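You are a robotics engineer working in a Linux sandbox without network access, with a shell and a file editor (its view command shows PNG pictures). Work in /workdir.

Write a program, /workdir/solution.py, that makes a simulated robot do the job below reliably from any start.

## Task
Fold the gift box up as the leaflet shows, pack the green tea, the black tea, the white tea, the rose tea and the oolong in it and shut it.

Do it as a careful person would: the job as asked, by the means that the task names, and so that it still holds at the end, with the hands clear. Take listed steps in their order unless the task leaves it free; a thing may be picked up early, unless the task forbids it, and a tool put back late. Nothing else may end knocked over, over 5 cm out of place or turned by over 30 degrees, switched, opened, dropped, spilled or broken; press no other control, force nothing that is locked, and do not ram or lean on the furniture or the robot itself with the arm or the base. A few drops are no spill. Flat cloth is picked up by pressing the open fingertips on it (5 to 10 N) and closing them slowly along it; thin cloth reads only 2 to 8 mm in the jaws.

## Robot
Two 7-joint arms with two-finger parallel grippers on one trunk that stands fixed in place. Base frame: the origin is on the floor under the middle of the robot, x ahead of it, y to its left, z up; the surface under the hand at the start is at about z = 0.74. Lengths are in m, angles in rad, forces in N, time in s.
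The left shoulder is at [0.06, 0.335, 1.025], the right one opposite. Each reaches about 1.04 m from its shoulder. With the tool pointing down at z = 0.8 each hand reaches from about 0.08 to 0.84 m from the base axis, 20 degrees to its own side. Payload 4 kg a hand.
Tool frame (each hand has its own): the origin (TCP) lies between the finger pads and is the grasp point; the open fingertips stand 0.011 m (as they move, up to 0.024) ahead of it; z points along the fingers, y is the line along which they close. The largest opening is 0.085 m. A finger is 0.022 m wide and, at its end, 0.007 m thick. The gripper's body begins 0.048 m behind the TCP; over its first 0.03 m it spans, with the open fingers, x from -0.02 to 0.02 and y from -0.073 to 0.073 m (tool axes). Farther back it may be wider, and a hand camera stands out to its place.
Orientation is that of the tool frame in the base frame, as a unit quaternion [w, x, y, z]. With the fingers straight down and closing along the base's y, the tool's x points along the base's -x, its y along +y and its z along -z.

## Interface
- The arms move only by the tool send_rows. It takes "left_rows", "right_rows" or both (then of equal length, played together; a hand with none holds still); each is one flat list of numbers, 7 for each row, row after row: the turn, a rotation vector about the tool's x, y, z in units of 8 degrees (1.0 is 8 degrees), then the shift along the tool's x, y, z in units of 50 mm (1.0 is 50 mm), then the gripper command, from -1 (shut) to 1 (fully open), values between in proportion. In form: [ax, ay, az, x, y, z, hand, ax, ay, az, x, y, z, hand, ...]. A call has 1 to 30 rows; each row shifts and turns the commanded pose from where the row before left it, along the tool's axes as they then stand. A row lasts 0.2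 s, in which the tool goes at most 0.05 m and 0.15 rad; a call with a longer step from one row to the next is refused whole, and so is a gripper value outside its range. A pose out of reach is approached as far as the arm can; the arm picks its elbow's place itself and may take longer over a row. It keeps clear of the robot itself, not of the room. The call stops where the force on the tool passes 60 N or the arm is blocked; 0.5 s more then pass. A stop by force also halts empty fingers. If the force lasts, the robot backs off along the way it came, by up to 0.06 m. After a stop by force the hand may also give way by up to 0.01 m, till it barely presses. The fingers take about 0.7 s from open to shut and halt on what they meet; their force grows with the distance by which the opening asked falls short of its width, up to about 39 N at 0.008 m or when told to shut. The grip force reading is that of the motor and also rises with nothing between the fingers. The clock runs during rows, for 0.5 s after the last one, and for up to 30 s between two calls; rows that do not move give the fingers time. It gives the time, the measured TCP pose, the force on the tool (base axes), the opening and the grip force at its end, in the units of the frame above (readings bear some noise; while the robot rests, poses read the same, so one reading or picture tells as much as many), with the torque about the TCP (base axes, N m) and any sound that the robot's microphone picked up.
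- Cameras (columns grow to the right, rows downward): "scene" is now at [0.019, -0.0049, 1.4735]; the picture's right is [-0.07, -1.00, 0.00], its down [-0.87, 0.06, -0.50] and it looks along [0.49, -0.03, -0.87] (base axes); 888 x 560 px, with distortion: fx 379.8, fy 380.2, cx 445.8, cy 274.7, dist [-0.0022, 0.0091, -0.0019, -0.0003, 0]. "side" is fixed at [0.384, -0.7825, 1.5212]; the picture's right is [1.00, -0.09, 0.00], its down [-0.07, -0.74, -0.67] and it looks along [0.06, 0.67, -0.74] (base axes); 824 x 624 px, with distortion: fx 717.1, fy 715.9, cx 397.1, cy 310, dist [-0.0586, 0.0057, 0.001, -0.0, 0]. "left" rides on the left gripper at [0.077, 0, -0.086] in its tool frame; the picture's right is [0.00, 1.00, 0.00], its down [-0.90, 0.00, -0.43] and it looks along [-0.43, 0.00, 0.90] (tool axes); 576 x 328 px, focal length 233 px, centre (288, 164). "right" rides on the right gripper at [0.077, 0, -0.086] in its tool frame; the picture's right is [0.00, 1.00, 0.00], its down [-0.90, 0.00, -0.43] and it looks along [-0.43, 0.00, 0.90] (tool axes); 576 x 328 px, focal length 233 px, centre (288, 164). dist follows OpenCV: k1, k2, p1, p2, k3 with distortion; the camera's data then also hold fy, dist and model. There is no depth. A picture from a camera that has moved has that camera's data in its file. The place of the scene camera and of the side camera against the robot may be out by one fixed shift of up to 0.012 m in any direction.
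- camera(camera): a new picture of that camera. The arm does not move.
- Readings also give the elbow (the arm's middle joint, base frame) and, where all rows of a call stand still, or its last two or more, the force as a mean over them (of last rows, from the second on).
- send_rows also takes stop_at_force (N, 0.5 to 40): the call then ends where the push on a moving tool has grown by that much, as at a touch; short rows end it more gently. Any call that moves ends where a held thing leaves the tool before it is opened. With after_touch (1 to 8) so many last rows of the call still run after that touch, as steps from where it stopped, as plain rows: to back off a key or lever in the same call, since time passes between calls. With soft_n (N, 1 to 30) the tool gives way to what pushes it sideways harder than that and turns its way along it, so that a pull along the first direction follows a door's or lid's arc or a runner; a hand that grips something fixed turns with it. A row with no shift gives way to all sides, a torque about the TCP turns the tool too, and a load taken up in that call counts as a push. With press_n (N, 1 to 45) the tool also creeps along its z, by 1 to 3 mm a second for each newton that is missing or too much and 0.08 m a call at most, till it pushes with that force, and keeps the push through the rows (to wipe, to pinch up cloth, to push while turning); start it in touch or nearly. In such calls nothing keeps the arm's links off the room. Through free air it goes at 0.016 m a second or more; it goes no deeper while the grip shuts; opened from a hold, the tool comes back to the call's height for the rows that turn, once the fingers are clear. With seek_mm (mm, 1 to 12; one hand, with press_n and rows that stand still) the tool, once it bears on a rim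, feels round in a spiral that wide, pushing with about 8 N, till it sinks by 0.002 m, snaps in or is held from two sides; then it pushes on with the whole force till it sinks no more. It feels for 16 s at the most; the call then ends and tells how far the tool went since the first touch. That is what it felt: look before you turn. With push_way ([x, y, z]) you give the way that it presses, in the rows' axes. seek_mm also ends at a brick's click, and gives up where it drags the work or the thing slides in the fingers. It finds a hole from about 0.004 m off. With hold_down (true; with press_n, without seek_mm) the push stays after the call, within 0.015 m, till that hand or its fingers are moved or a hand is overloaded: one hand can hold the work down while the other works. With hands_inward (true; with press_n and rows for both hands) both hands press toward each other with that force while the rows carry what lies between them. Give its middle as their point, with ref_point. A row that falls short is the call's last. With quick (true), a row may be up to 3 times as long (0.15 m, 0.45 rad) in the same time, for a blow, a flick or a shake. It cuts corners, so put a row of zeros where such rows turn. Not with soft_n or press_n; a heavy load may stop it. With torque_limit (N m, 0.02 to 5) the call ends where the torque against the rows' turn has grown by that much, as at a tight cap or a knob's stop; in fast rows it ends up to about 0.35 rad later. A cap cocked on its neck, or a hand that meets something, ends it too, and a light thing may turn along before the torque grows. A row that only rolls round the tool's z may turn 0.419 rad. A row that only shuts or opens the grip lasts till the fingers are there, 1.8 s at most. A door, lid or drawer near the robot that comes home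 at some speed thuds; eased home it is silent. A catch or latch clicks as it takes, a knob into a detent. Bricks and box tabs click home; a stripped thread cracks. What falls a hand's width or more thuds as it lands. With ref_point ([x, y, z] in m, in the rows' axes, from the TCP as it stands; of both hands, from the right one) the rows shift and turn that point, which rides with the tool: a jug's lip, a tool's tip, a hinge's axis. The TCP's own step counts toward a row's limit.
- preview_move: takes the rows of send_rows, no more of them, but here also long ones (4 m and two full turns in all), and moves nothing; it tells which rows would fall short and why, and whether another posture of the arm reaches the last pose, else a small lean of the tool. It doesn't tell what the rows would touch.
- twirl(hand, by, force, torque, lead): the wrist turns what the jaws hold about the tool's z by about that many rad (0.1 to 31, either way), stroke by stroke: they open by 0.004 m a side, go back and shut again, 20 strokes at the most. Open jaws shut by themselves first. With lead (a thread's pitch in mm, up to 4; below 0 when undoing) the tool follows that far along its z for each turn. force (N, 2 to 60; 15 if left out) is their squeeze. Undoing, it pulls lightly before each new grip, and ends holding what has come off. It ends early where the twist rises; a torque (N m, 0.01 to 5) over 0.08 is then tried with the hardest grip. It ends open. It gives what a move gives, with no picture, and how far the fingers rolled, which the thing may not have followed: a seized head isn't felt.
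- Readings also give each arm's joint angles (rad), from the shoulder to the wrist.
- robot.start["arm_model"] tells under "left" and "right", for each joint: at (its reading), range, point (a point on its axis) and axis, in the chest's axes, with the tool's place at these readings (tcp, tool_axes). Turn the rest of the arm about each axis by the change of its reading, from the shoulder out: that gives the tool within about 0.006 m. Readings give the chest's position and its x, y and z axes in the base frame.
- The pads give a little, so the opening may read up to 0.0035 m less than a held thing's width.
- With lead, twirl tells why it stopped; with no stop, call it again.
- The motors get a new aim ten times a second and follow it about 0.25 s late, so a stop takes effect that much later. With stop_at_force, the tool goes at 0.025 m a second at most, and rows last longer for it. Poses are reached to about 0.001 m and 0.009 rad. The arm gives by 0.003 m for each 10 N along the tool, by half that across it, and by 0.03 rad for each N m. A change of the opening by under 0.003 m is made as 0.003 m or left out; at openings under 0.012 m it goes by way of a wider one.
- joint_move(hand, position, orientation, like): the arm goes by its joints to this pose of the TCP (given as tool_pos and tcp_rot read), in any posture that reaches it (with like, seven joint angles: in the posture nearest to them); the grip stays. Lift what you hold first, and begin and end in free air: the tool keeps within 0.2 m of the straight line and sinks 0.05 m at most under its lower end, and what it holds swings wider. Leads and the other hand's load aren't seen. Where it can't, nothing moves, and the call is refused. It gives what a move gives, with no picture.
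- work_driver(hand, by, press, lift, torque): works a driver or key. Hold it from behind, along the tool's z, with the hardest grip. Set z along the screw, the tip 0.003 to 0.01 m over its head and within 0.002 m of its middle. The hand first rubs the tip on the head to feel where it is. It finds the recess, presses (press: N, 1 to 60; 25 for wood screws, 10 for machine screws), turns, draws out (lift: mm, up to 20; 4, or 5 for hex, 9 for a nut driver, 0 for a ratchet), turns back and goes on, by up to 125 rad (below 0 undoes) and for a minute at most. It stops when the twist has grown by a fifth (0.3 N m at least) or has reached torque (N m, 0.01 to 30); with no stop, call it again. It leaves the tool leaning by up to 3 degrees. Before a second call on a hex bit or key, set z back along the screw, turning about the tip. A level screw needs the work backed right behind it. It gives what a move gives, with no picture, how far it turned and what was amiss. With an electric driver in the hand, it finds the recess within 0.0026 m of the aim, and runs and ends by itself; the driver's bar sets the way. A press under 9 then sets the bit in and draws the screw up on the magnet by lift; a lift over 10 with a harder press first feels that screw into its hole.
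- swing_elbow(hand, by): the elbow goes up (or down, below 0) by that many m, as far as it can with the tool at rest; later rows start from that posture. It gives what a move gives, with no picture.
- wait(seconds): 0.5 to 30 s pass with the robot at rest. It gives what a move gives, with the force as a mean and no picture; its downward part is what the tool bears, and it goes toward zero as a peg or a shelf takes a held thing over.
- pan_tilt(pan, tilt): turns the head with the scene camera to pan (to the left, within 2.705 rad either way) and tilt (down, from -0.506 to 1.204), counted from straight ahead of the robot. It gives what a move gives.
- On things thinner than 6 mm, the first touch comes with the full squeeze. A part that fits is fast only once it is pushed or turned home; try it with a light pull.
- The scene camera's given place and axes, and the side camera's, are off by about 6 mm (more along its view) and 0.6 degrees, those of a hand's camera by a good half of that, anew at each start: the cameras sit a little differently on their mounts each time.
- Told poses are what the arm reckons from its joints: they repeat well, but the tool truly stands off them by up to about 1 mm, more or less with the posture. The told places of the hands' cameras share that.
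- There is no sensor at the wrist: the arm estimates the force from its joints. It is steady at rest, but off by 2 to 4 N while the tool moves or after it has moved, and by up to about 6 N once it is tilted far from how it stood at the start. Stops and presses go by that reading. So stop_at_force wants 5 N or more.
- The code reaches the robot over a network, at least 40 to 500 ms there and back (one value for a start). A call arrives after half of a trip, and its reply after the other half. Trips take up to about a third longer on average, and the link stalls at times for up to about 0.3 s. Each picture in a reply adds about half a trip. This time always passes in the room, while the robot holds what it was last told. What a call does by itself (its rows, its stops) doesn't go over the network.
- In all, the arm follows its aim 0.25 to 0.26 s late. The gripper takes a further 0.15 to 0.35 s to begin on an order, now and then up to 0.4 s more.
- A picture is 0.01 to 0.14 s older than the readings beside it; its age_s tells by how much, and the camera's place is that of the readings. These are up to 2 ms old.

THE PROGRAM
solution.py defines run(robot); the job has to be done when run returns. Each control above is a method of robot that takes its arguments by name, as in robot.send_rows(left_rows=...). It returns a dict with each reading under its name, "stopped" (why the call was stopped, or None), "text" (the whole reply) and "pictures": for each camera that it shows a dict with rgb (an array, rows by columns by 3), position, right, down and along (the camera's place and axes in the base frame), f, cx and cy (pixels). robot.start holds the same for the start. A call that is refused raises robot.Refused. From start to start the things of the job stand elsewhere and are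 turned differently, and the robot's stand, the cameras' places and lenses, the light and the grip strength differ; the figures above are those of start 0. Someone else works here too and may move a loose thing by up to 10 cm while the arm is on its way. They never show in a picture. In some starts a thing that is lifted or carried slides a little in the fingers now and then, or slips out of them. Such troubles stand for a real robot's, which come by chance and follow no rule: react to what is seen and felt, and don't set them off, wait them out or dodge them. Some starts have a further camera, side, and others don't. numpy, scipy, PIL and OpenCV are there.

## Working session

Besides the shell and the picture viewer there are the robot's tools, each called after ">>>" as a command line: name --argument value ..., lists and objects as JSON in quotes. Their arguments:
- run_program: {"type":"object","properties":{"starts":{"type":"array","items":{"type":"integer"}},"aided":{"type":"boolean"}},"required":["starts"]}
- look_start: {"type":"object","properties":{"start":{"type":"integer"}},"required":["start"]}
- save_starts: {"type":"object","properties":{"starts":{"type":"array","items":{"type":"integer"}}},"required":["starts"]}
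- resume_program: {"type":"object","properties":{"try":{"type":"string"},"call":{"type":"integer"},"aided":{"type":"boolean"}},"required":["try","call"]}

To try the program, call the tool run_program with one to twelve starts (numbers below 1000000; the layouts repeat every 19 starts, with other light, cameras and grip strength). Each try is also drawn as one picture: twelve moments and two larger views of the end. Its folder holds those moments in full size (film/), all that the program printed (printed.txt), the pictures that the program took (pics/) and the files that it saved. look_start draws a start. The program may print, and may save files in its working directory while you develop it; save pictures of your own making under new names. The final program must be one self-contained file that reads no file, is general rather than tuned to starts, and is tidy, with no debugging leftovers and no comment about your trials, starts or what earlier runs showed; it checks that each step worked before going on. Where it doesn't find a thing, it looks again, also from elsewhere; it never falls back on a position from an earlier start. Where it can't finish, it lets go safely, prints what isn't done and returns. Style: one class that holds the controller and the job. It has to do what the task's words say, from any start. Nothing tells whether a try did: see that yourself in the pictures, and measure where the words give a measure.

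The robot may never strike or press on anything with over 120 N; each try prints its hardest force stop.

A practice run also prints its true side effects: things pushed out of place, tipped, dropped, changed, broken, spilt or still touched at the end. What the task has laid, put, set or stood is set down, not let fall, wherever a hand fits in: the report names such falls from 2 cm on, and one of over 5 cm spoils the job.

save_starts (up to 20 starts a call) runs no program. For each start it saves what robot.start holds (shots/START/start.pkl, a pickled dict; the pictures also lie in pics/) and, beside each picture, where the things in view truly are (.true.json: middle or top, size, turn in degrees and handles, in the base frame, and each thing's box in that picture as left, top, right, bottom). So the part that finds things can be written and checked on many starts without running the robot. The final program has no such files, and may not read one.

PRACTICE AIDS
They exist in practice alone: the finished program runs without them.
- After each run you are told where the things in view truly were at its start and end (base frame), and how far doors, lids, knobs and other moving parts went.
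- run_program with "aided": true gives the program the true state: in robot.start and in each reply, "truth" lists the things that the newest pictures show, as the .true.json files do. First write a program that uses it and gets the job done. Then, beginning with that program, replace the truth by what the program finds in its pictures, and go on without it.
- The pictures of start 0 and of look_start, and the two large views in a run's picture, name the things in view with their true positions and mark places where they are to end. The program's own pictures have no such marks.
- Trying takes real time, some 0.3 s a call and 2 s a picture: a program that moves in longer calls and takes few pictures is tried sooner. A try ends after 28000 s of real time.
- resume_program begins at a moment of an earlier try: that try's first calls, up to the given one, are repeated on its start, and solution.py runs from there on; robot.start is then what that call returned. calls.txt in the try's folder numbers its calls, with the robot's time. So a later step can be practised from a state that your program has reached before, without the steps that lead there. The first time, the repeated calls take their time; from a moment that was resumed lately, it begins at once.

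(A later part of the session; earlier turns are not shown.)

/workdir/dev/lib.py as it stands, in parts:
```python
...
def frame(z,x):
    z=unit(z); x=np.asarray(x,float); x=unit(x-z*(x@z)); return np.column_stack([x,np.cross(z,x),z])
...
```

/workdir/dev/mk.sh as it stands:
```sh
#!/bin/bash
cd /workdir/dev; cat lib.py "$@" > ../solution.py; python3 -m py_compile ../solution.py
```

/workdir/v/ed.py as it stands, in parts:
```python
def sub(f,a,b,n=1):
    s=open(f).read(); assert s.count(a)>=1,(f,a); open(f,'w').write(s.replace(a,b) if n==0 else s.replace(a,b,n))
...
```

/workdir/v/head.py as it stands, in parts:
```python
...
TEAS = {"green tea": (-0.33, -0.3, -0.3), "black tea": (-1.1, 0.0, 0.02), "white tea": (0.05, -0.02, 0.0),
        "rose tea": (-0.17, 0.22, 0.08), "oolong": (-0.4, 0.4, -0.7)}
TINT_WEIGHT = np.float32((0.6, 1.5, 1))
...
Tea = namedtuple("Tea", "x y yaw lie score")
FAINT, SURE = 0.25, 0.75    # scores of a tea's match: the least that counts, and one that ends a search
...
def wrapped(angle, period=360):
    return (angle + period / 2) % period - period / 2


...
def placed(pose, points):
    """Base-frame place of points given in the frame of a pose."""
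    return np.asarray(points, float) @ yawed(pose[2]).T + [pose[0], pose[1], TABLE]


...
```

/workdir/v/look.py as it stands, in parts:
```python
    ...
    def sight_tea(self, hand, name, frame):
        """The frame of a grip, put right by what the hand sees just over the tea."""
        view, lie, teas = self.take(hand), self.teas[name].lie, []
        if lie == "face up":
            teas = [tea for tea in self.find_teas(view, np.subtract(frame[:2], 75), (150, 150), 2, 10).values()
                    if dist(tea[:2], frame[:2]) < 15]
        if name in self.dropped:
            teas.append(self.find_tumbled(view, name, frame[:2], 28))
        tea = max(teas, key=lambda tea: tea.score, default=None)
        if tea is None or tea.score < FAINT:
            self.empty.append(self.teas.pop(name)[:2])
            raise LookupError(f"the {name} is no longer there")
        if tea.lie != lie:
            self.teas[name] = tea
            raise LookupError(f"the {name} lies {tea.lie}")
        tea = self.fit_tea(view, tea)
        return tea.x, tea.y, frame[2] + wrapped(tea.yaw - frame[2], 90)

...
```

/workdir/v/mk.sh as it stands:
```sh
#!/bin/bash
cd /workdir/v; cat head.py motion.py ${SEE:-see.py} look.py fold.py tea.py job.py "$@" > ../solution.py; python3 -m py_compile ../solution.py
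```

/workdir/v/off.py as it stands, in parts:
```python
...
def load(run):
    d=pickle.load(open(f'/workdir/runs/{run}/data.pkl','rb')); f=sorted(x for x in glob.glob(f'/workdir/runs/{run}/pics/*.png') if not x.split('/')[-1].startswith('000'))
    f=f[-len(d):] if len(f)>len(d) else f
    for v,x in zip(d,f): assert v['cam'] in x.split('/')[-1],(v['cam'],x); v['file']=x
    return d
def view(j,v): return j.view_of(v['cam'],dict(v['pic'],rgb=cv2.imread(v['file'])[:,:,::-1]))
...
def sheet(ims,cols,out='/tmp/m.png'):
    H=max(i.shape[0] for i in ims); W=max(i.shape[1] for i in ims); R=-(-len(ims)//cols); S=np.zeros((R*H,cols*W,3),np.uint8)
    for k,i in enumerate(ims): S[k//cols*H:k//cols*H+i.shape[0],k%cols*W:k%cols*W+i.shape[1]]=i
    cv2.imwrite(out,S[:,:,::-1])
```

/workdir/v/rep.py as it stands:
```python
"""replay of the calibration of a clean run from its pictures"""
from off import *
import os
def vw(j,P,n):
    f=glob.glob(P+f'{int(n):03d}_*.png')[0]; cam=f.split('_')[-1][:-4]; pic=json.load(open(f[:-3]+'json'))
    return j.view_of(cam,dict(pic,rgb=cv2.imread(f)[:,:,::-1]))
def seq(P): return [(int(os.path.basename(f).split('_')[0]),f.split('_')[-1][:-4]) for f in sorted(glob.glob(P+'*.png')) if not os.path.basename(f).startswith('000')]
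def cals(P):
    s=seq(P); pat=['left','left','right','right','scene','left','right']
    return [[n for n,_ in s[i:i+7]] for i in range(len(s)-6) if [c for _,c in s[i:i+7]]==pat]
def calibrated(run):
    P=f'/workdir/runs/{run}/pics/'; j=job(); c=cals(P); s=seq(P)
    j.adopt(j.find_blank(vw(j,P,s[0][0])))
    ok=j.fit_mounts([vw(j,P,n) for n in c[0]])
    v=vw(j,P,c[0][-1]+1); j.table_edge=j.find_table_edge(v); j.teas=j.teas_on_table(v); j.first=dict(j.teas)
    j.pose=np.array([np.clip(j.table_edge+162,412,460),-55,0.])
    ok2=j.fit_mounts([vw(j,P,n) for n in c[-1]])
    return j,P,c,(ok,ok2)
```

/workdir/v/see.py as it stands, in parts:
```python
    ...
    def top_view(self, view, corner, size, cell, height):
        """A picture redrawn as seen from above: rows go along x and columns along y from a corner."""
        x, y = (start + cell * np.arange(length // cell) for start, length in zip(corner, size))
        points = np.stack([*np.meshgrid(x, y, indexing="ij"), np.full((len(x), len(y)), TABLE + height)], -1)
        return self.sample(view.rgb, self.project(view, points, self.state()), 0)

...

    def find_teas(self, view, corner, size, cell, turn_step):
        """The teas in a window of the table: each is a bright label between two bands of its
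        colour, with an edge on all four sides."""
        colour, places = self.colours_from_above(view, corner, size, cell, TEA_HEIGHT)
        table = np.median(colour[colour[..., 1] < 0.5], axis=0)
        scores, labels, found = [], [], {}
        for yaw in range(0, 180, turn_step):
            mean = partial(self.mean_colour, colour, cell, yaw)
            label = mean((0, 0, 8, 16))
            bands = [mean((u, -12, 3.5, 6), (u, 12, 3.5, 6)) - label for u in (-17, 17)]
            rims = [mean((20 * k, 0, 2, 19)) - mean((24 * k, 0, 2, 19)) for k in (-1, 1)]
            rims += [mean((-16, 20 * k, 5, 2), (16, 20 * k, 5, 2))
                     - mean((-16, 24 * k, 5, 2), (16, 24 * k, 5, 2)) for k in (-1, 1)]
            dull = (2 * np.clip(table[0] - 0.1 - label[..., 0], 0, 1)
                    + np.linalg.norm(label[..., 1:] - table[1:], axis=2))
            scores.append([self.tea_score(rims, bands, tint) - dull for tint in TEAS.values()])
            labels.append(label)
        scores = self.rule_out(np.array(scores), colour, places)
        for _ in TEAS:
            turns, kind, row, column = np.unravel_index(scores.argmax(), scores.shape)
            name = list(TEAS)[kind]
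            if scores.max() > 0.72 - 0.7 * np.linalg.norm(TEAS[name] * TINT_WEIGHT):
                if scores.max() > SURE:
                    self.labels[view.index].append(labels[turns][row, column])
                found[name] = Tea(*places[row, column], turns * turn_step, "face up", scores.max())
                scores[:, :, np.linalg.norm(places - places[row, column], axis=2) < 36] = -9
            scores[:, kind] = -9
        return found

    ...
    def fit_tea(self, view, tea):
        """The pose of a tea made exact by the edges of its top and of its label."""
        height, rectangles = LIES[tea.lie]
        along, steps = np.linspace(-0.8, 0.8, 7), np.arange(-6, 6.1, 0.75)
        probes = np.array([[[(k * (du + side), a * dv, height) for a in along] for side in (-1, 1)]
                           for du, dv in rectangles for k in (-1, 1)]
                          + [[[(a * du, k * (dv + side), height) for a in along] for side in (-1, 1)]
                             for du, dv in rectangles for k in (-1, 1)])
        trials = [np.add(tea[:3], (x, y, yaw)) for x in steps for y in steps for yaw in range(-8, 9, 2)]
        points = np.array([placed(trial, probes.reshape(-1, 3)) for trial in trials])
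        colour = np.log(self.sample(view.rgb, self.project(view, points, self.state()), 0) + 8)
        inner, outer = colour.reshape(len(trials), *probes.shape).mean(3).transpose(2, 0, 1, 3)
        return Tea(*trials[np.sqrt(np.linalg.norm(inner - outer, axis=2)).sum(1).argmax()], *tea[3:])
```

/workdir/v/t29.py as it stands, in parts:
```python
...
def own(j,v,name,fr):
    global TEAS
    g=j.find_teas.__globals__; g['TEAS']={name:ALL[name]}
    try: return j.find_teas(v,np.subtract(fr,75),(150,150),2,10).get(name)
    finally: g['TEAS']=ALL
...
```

```bash
cd /workdir/v && cat > t30.py <<'E'
from off import *
R=pickle.load(open('/tmp/sight.pkl','rb'))
for r in R:
    if r[2] is None: print('first none',r); continue
    run,a,ka,kb,fa,fb,ta,tb,oa,ob=r
    def d(x,y): return None if x is None or y is None else np.array([dist(x[:2],y[:2]),abs(wrapped(x[2]-y[2],90))])
    e=[d(ta,tb),d(ta,oa),d(ta,ob)]
    if ka!=kb or any(x is None or x[0]>3.5 or x[1]>5 for x in e): print(run,a,ka,kb,*e,[None if t is None else round(t[3],2) for t in (ta,tb,oa,ob)])
for k in TEAS:
    s=np.array([[r[6][3],r[9][3]] for r in R if r[2]==k and r[9] is not None and r[7] is not None]); print(k,len(s),np.round(s.min(0),2).tolist(),np.round(np.percentile(s,10,0),2).tolist(),round(0.72 - 0.7 * np.linalg.norm(TEAS[k] * TINT_WEIGHT),2))
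E
python3 t30.py
```

```text
076_start23 348 white tea None None [0. 0.] [57.  4.] [np.float64(1.07), None, np.float64(1.07), np.float64(0.93)]
076_start23 358 white tea white tea [0.8 6. ] [0. 0.] [0.8 6. ] [np.float64(1.09), np.float64(1.02), np.float64(1.09), np.float64(1.02)]
076_start23 386 white tea white tea [3.8 4. ] [0. 0.] [3.8 4. ] [np.float64(1.14), np.float64(1.11), np.float64(1.14), np.float64(1.11)]
076_start30 24 rose tea white tea [11.8  2. ] [0. 0.] [0.4 0. ] [np.float64(1.02), np.float64(0.85), np.float64(1.02), np.float64(0.83)]
085_start22 447 rose tea rose tea [8.4 2. ] [0. 0.] [8.4 2. ] [np.float64(0.78), np.float64(0.76), np.float64(0.78), np.float64(0.76)]
085_start49 320 green tea None None [0. 0.] [56.8  2. ] [np.float64(1.13), None, np.float64(1.13), np.float64(0.43)]
087_start24 379 white tea None None [0. 0.] [103.8  18. ] [np.float64(1.02), None, np.float64(1.02), np.float64(0.95)]
087_start24 389 white tea None None [0. 0.] [103.2  18. ] [np.float64(1.09), None, np.float64(1.09), np.float64(0.96)]
087_start27 23 oolong None None [0. 0.] [57.5  6. ] [np.float64(1.24), None, np.float64(1.24), np.float64(1.02)]
087_start31 359 white tea None None [0. 0.] [56.6  0. ] [np.float64(1.07), None, np.float64(1.07), np.float64(0.97)]
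091_start39 337 black tea white tea [13.3  0. ] [0. 0.] [0.5 0. ] [np.float64(1.19), np.float64(1.07), np.float64(1.19), np.float64(1.07)]
098_start42 350 black tea None None [0. 0.] [56.9  0. ] [np.float64(1.2), None, np.float64(1.2), np.float64(1.25)]
098_start43 53 white tea rose tea [9.8 0. ] [0. 0.] [84.2 20. ] [np.float64(0.82), np.float64(0.75), np.float64(0.82), np.float64(0.74)]
098_start47 360 black tea None None [0. 0.] [66.1 16. ] [np.float64(1.08), None, np.float64(1.08), np.float64(0.85)]
102_start53 68 green tea None None [0. 0.] [50.3  4. ] [np.float64(1.17), None, np.float64(1.17), np.float64(1.0)]
102_start54 23 rose tea white tea [13.  2.] [0. 0.] [0.3 0. ] [np.float64(0.92), np.float64(0.78), np.float64(0.92), np.float64(0.76)]
102_start54 353 black tea None None [0. 0.] [68.4  2. ] [np.float64(1.14), None, np.float64(1.14), np.float64(0.64)]
112_start65 367 white tea None None [0. 0.] None [np.float64(1.23), None, np.float64(1.23), None]
112_start65 392 white tea rose tea [0.7 0. ] [0. 0.] [12.5  2. ] [np.float64(0.81), np.float64(0.85), np.float64(0.81), np.float64(0.77)]
112_start66 23 black tea None None [0. 0.] [51.1  8. ] [np.float64(1.07), None, np.float64(1.07), np.float64(0.67)]
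112_start66 371 black tea white tea [11.2 12. ] [0. 0.] [0.8 0. ] [np.float64(1.14), np.float64(0.99), np.float64(1.14), np.float64(0.97)]
112_start67 337 green tea None None [0. 0.] [80.9  2. ] [np.float64(1.08), None, np.float64(1.08), np.float64(0.56)]
green tea 69 [1.0, 0.95] [1.03, 0.99] 0.32
black tea 60 [1.01, 0.9] [1.04, 0.97] 0.26
white tea 62 [0.81, 0.74] [1.09, 0.92] 0.69
rose tea 83 [0.74, 0.72] [0.81, 0.76] 0.47
oolong 65 [1.05, 0.93] [1.15, 0.99] 0.05
```

```bash
cd /workdir/v && cat > t31.py <<'E'
from t29 import *
R=pickle.load(open('/tmp/sight.pkl','rb')); ims=[]
for run,a,name in (('085_start22',447,'rose tea'),('076_start23',386,'white tea'),('098_start43',53,'rose tea'),('112_start65',392,'rose tea'),('076_start30',24,'rose tea'),('076_start23',358,'white tea')):
    r=[r for r in R if r[:2]==(run,a)][0]
    j,P,c,ok=calibrated(run); j.pose=np.array([2000,-54,0.])
    for n,fr in ((a,r[4]),(a+2,r[5])):
        v=vw(j,P,n); c=np.subtract(fr,75); t=own(j,v,name,fr); f=j.fit_tea(v,t)
        print(run,n,fr,np.array(t[:3]),np.array(f[:3]),round(float(t.score),2))
        im=j.top_view(v,c,(150,150),1/2.4,17).astype(np.uint8).copy()
        for x,col in ((t,(0,255,255)),(f,(255,0,0))):
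            for du,dv in ((22,22),(9,19)):
                pts=placed(x,[(du,dv,0),(du,-dv,0),(-du,-dv,0),(-du,dv,0)])[:,:2]
                cv2.polylines(im,[np.int32((pts-c)[:,::-1]*2.4)],True,col,1)
        cv2.putText(im,f'{run} {n}',(3,14),0,0.5,(255,255,0))
        ims.append(im)
sheet(ims,4)
E
python3 t31.py
```

```text
085_start22 447 [ 559.1 -255. ] [ 560.1 -256.    40. ] [ 559.4 -256.    38. ] 0.78
085_start22 449 [ 561.  -255.7] [ 560.  -256.7   40. ] [ 564.5 -262.7   36. ] 0.76
076_start23 386 [421.5 126.5] [424.5 125.5  40. ] [425.3 124.   38. ] 1.14
076_start23 388 [424.9 129.3] [423.9 126.3 130. ] [425.4 127.8 132. ] 1.11
098_start43 53 [ 294.7 -299.7] [ 297.7 -296.7   60. ] [ 297.7 -299.    62. ] 0.8
098_start43 55 [ 297. -298.] [ 298. -297.   60.] [ 297.2 -299.2   62. ] 0.75
112_start65 392 [ 289.5 -293.9] [ 290.5 -292.9  130. ] [ 290.5 -293.6  130. ] 0.77
112_start65 394 [ 290.5 -292.6] [ 291.5 -291.6   40. ] [ 290.  -293.1   40. ] 0.85
076_start30 24 [ 307.5 -210.2] [ 308.5 -209.2   30. ] [ 308.5 -209.9   30. ] 1.02
076_start30 26 [ 310.4 -210.6] [ 309.4 -209.6   30. ] [ 308.6 -209.6   30. ] 0.83
076_start23 358 [447.9 203.5] [450.9 202.5 130. ] [452.4 204.  122. ] 1.09
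076_start23 360 [448.6 202.1] [451.6 203.1 120. ] [453.1 203.9 128. ] 1.02
```

View /tmp/m.png

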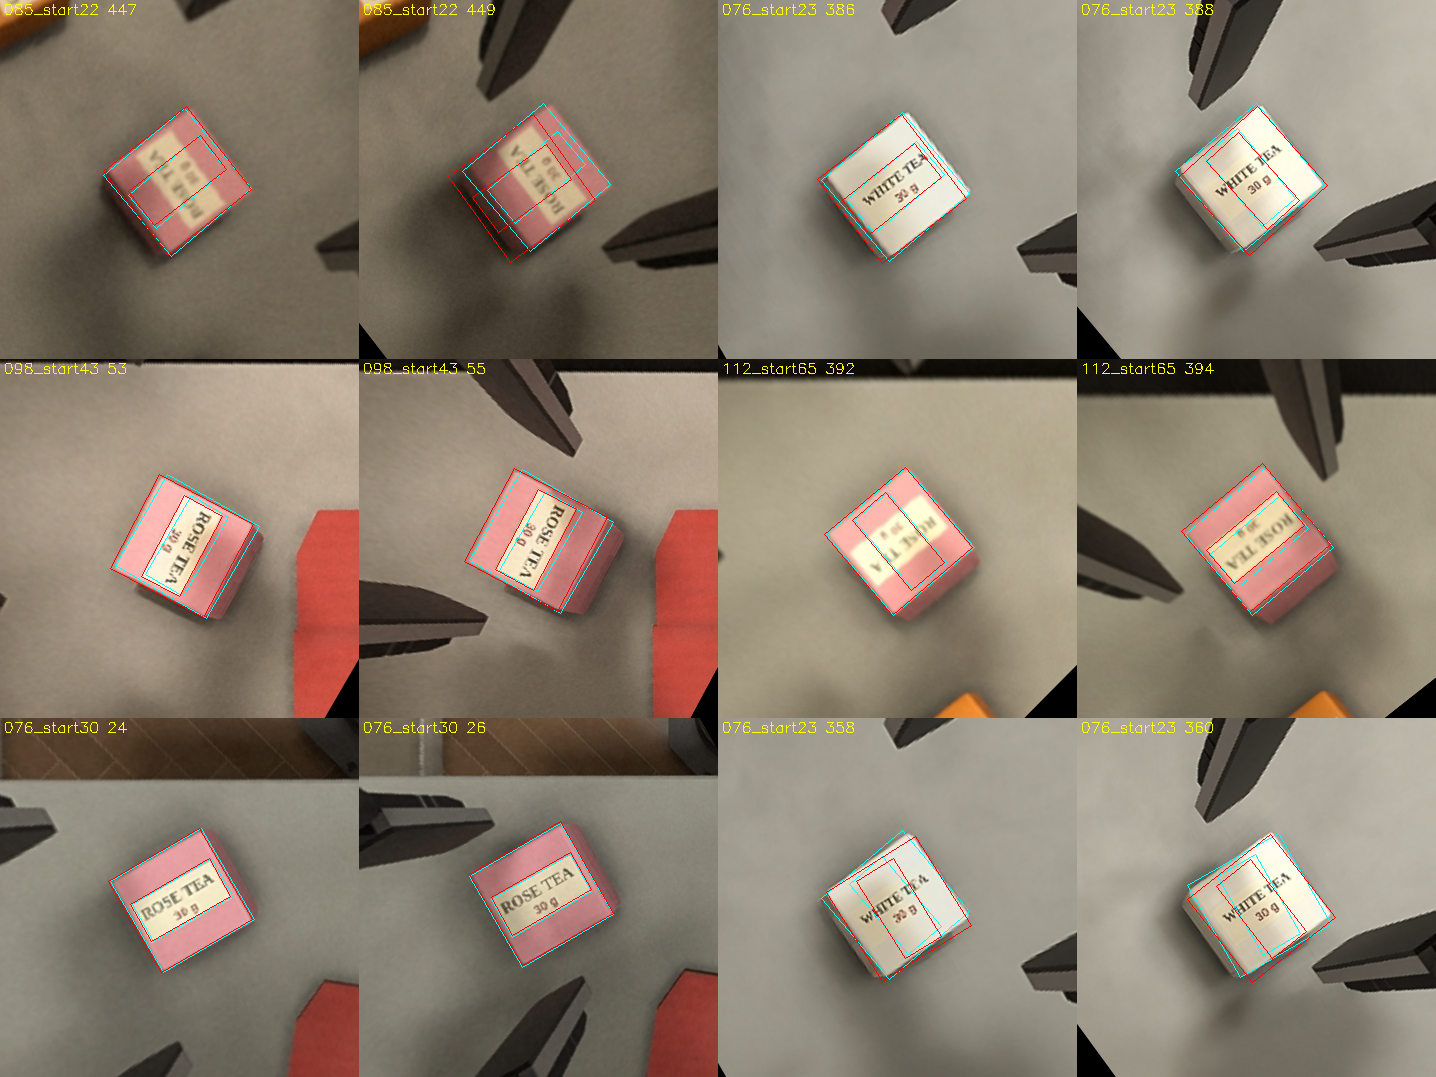

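```bash
cd /workdir/v && mkdir -p bak112 && cp head.py motion.py see.py look.py fold.py tea.py job.py bak112/ && python3 - <<'E'
from ed import *
sub('see.py','''    def find_teas(self, view, corner, size, cell, turn_step):
        """The teas in a window of the table: each is a bright label between two bands of its
        colour, with an edge on all four sides."""''','''    def find_teas(self, view, corner, size, cell, turn_step, sought=None):
        """The teas in a window of the table: each is a bright label between two bands of its
        colour, with an edge on all four sides.  Where two kinds match alike, the sought one wins."""''')
sub('see.py','''        for _ in TEAS:
            turns, kind, row, column = np.unravel_index(scores.argmax(), scores.shape)
            name = list(TEAS)[kind]
            if scores.max() > 0.72 - 0.7 * np.linalg.norm(TEAS[name] * TINT_WEIGHT):
                if scores.max() > SURE:
                    self.labels[view.index].append(labels[turns][row, column])
                found[name] = Tea(*places[row, column], turns * turn_step, "face up", scores.max())
''','''        head_start = np.float32([[[0.3 * (name == sought)]] for name in TEAS])
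        for _ in TEAS:
            turns, kind, row, column = best = np.unravel_index((scores + head_start).argmax(), scores.shape)
            name, score = list(TEAS)[kind], scores[best]
            if score > 0.72 - 0.7 * np.linalg.norm(TEAS[name] * TINT_WEIGHT):
                if score > SURE:
                    self.labels[view.index].append(labels[turns][row, column])
                found[name] = Tea(*places[row, column], turns * turn_step, "face up", score)
''')
sub('see.py','''        trials = [np.add(tea[:3], (x, y, yaw)) for x in steps for y in steps for yaw in range(-8, 9, 2)]
''','''        turns = [quarter + yaw for quarter in (0, 90)[:len(rectangles)] for yaw in range(-8, 9, 2)]
        trials = [np.add(tea[:3], (x, y, yaw)) for x in steps for y in steps for yaw in turns]
''')
sub('look.py','''            teas = [tea for tea in self.find_teas(view, np.subtract(frame[:2], 75), (150, 150), 2, 10).values()
                    if dist(tea[:2], frame[:2]) < 15]
''','''            near = self.find_teas(view, np.subtract(frame[:2], 75), (150, 150), 2, 10, name)
            teas = [tea for tea in near.values() if dist(tea[:2], frame[:2]) < 15]
''')
E
cat > t32.py <<'E'
from rep import *
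import multiprocessing as mp
R=[r for r in pickle.load(open('/tmp/sight.pkl','rb')) if r[2]]
def one(run):
    cv2.setNumThreads(1)
    j,P,c,ok=calibrated(run); j.pose=np.array([2000,-54,0.]); out=[]
    for r in R:
        if r[0]!=run: continue
        name='rose tea' if r[:2] in (('098_start43',53),('112_start65',392)) else r[2]; res=[]
        for n,fr in ((r[1],r[4]),(r[1]+2,r[5])):
            j.teas={name:Tea(*fr,0,'face up',1)}; j.empty=[]; j.take=lambda h: vw(j,P,n)
            try: res.append(np.array(j.sight_tea('left',name,(*fr,0))))
            except LookupError: res.append(None)
        out.append((run,r[1],name,*res,r[6],r[7]))
    return out
with mp.Pool(2) as p: O=sum(p.map(one,sorted({r[0] for r in R}),1),[])
pickle.dump(O,open('/tmp/sight2.pkl','wb'))
def d(x,y): return None if x is None or y is None else np.array([dist(x[:2],y[:2]),abs(wrapped(x[2]-y[2],90))])
for run,a,name,na,nb,oa,ob in O:
    e=[d(na,nb),d(na,oa),d(nb,ob)]
    if any(x is None or x[0]>3 or x[1]>5 for x in e): print(run,a,name,*e)
for X in ([d(o[3],o[4]) for o in O],[d(o[5],o[6]) for o in O]):
    X=np.array([x for x in X if x is not None]); print(len(X),np.percentile(X,[50,90,99,100],0).T)
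E
time python3 t32.py
```

```text
076_start23 348 white tea None [0. 0.] None
076_start23 386 white tea [0.7 2. ] [4.5 2. ] [0. 0.]
076_start30 24 rose tea [0.4 0. ] [0. 0.] [12.1  2. ]
085_start22 447 rose tea [0.2 2. ] [0.8 2. ] [9.2 2. ]
085_start37 365 white tea [3.2 0. ] [0. 0.] [3.8 2. ]
085_start49 320 green tea None [0. 0.] None
087_start24 379 white tea None [1.1 0. ] None
087_start24 389 white tea None [1.1 0. ] None
087_start27 23 oolong None [0. 0.] None
087_start31 359 white tea None [3.1 2. ] None
091_start38 353 white tea [3.2 2. ] [0. 0.] [0. 0.]
091_start39 337 black tea [0.5 0. ] [0. 0.] [12.8  0. ]
091_start41 413 rose tea [0.3 0. ] [7.5 0. ] [9.2 2. ]
098_start42 350 black tea None [0. 0.] None
098_start43 53 rose tea [0.5 0. ] [9.4 0. ] [0. 0.]
098_start45 38 white tea [0.5 2. ] [2.4 0. ] [3.1 2. ]
098_start47 360 black tea None [0. 0.] None
102_start53 68 green tea None [0. 0.] None
102_start54 23 rose tea [0.3 0. ] [0. 0.] [13.3  2. ]
102_start54 353 black tea None [0. 0.] None
104_start68 354 white tea [2.5 0. ] [0. 0.] [3.1 0. ]
112_start64 388 white tea [0.5 2. ] [2.2 0. ] [3.1 2. ]
112_start65 367 white tea None [0.8 0. ] None
112_start66 23 black tea None [0. 0.] None
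112_start66 371 black tea [0.8 0. ] [0. 0.] [10.7 12. ]
112_start67 337 green tea None [0. 0.] None
112_start67 392 rose tea [0.7 0. ] [0. 0.] [3.1 0. ]
339 [[0.5 1.  2.6 3.2]
 [0.  2.  2.  4. ]]
339 [[ 0.6  1.2 10.7 13.3]
 [ 0.   2.   4.  12. ]]
real	4m2.103s
user	7m49.454s
sys	0m4.680s
```

```bash
cd /workdir/v && cat > t33.py <<'E'
from rep import *
O=pickle.load(open('/tmp/sight2.pkl','rb')); ims=[]
for run,a in (('091_start41',413),('112_start67',392),('085_start37',365)):
    r=[o for o in O if o[:2]==(run,a)][0]
    j,P,c,ok=calibrated(run)
    for n,new,old in ((a,r[3],r[5]),(a+2,r[4],r[6])):
        v=vw(j,P,n); c=np.subtract(new[:2],60)
        im=j.top_view(v,c,(120,120),1/3,17).astype(np.uint8).copy()
        for x,col in ((old,(0,255,255)),(new,(255,0,0))):
            pts=placed(x,[(22,22,0),(22,-22,0),(-22,-22,0),(-22,22,0)])[:,:2]
            cv2.polylines(im,[np.int32((pts-c)[:,::-1]*3)],True,col,1)
        ims.append(im)
sheet(ims,4)
E
python3 t33.py; time python3 t25.py
```

```text
081_start33 33 green tea missing
081_start33 56 green tea missing
081_start33 70 green tea missing
081_start33 97 green tea missing
081_start33 124 green tea missing
081_start33 151 green tea missing
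081_start33 161 green tea missing
081_start33 188 green tea missing
081_start33 195 green tea missing
081_start33 231 green tea missing
081_start33 241 green tea missing
081_start33 268 green tea missing
081_start33 295 green tea missing
081_start33 322 green tea missing
081_start33 349 green tea missing
081_start33 376 green tea missing
082_start33 54 green tea missing
082_start33 65 green tea missing
082_start33 79 green tea missing
082_start33 100 green tea missing
082_start33 114 green tea missing
082_start33 128 green tea missing
082_start33 142 green tea missing
082_start33 150 green tea missing
082_start33 158 green tea missing
082_start33 168 green tea missing
082_start33 168 black tea missing
082_start33 182 green tea missing
082_start33 196 green tea missing
082_start33 206 green tea missing
082_start33 219 green tea missing
082_start33 234 green tea missing
082_start33 249 green tea missing
082_start33 264 green tea missing
082_start33 285 green tea missing
082_start33 306 green tea missing
082_start33 339 green tea missing
082_start33 363 green tea missing
083_start33 63 green tea missing
083_start33 74 green tea missing
083_start33 89 green tea missing
083_start33 111 green tea missing
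083_start33 126 green tea missing
083_start33 141 green tea missing
083_start33 141 black tea missing
083_start33 163 green tea missing
083_start33 178 green tea missing
084_start33 35 green tea missing
084_start33 46 green tea missing
084_start33 61 green tea missing
084_start33 76 green tea missing
084_start33 91 green tea missing
084_start33 106 green tea missing
084_start33 121 green tea missing
084_start33 143 green tea missing
084_start33 158 green tea missing
084_start33 173 green tea missing
084_start33 201 green tea missing
084_start33 212 green tea missing
084_start33 227 green tea missing
084_start33 242 green tea missing
441 24
mean [-1.1  0.9 -0. ] p50 [1.  1.1 0.2] p90 [2.9 2.5 1.4] p99 [ 4.7  3.6 14.7] max [34.8 56.8 30.2]
mean [ 0.5  0.6 -0.1] p50 [0.9 0.5 0.3] p90 [1.9 1.5 1.9] p99 [3.6 2.6 6.7] max [38.6 61.3 24.2]
true offsets mean [ 1.6  0.2 -0.2] p50 [2. 1. 0.] p90 [4. 3. 1.] max [45. 17. 35.]
('084_start33', 'rose tea', array([ 35., -55.,   0.]), array([-31.6,  54. ,  15.2]), array([-30.9,  55.5,   7.2]))
('084_start33', 'rose tea', array([ 35., -55.,   0.]), array([-31.7,  53.9,  15.2]), array([-31. ,  55.4,   7.2]))
('084_start33', 'rose tea', array([ 35., -55.,   0.]), array([-31.7,  53.9,  15.2]), array([-32.4,  56.9,   7.2]))
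('084_start33', 'rose tea', array([ 35., -55.,   0.]), array([-34.8,  56.8,  30.2]), array([-38.6,  61.3,  24.2]))
real	4m56.360s
user	4m50.871s
sys	0m4.025s
```

View /tmp/m.png

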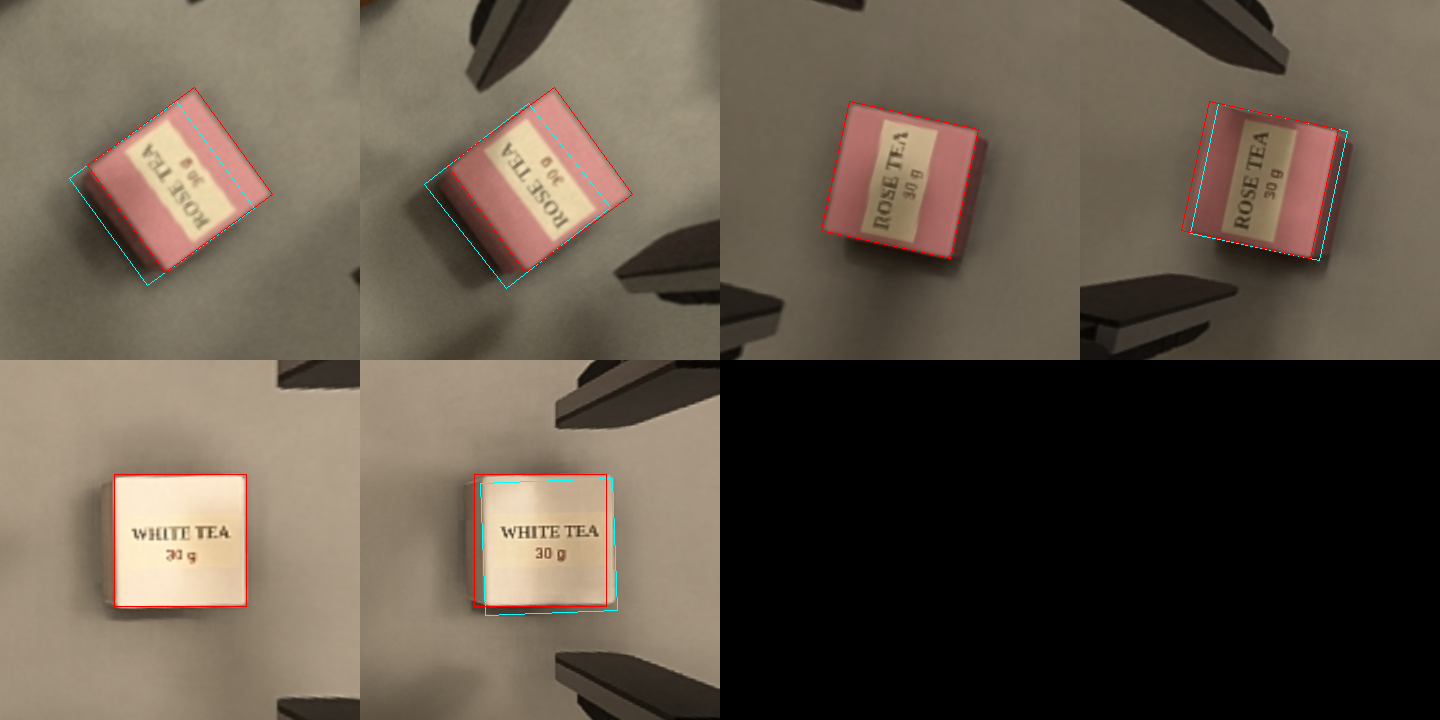

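```bash
cd /workdir && v/mk.sh && cp solution.py v/sol_116.py && wc -l solution.py && awk 'length>116' solution.py | wc -l && python3 -c "import ast;ast.parse(open('solution.py').read())" && diff v/sol_112.py solution.py
```

```text
1426 solution.py
0
564c564
<     def find_teas(self, view, corner, size, cell, turn_step):
---
>     def find_teas(self, view, corner, size, cell, turn_step, sought=None):
566c566
<         colour, with an edge on all four sides."""
---
>         colour, with an edge on all four sides.  Where two kinds match alike, the sought one wins."""
581a582
>         head_start = np.float32([[[0.3 * (name == sought)]] for name in TEAS])
583,586c584,587
<             turns, kind, row, column = np.unravel_index(scores.argmax(), scores.shape)
<             name = list(TEAS)[kind]
<             if scores.max() > 0.72 - 0.7 * np.linalg.norm(TEAS[name] * TINT_WEIGHT):
<                 if scores.max() > SURE:
---
>             turns, kind, row, column = best = np.unravel_index((scores + head_start).argmax(), scores.shape)
>             name, score = list(TEAS)[kind], scores[best]
>             if score > 0.72 - 0.7 * np.linalg.norm(TEAS[name] * TINT_WEIGHT):
>                 if score > SURE:
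588c589
<                 found[name] = Tea(*places[row, column], turns * turn_step, "face up", scores.max())
---
>                 found[name] = Tea(*places[row, column], turns * turn_step, "face up", score)
627c628,629
<         trials = [np.add(tea[:3], (x, y, yaw)) for x in steps for y in steps for yaw in range(-8, 9, 2)]
---
>         turns = [quarter + yaw for quarter in (0, 90)[:len(rectangles)] for yaw in range(-8, 9, 2)]
>         trials = [np.add(tea[:3], (x, y, yaw)) for x in steps for y in steps for yaw in turns]
741,742c743,744
<             teas = [tea for tea in self.find_teas(view, np.subtract(frame[:2], 75), (150, 150), 2, 10).values()
<                     if dist(tea[:2], frame[:2]) < 15]
---
>             near = self.find_teas(view, np.subtract(frame[:2], 75), (150, 150), 2, 10, name)
>             teas = [tea for tea in near.values() if dist(tea[:2], frame[:2]) < 15]
```

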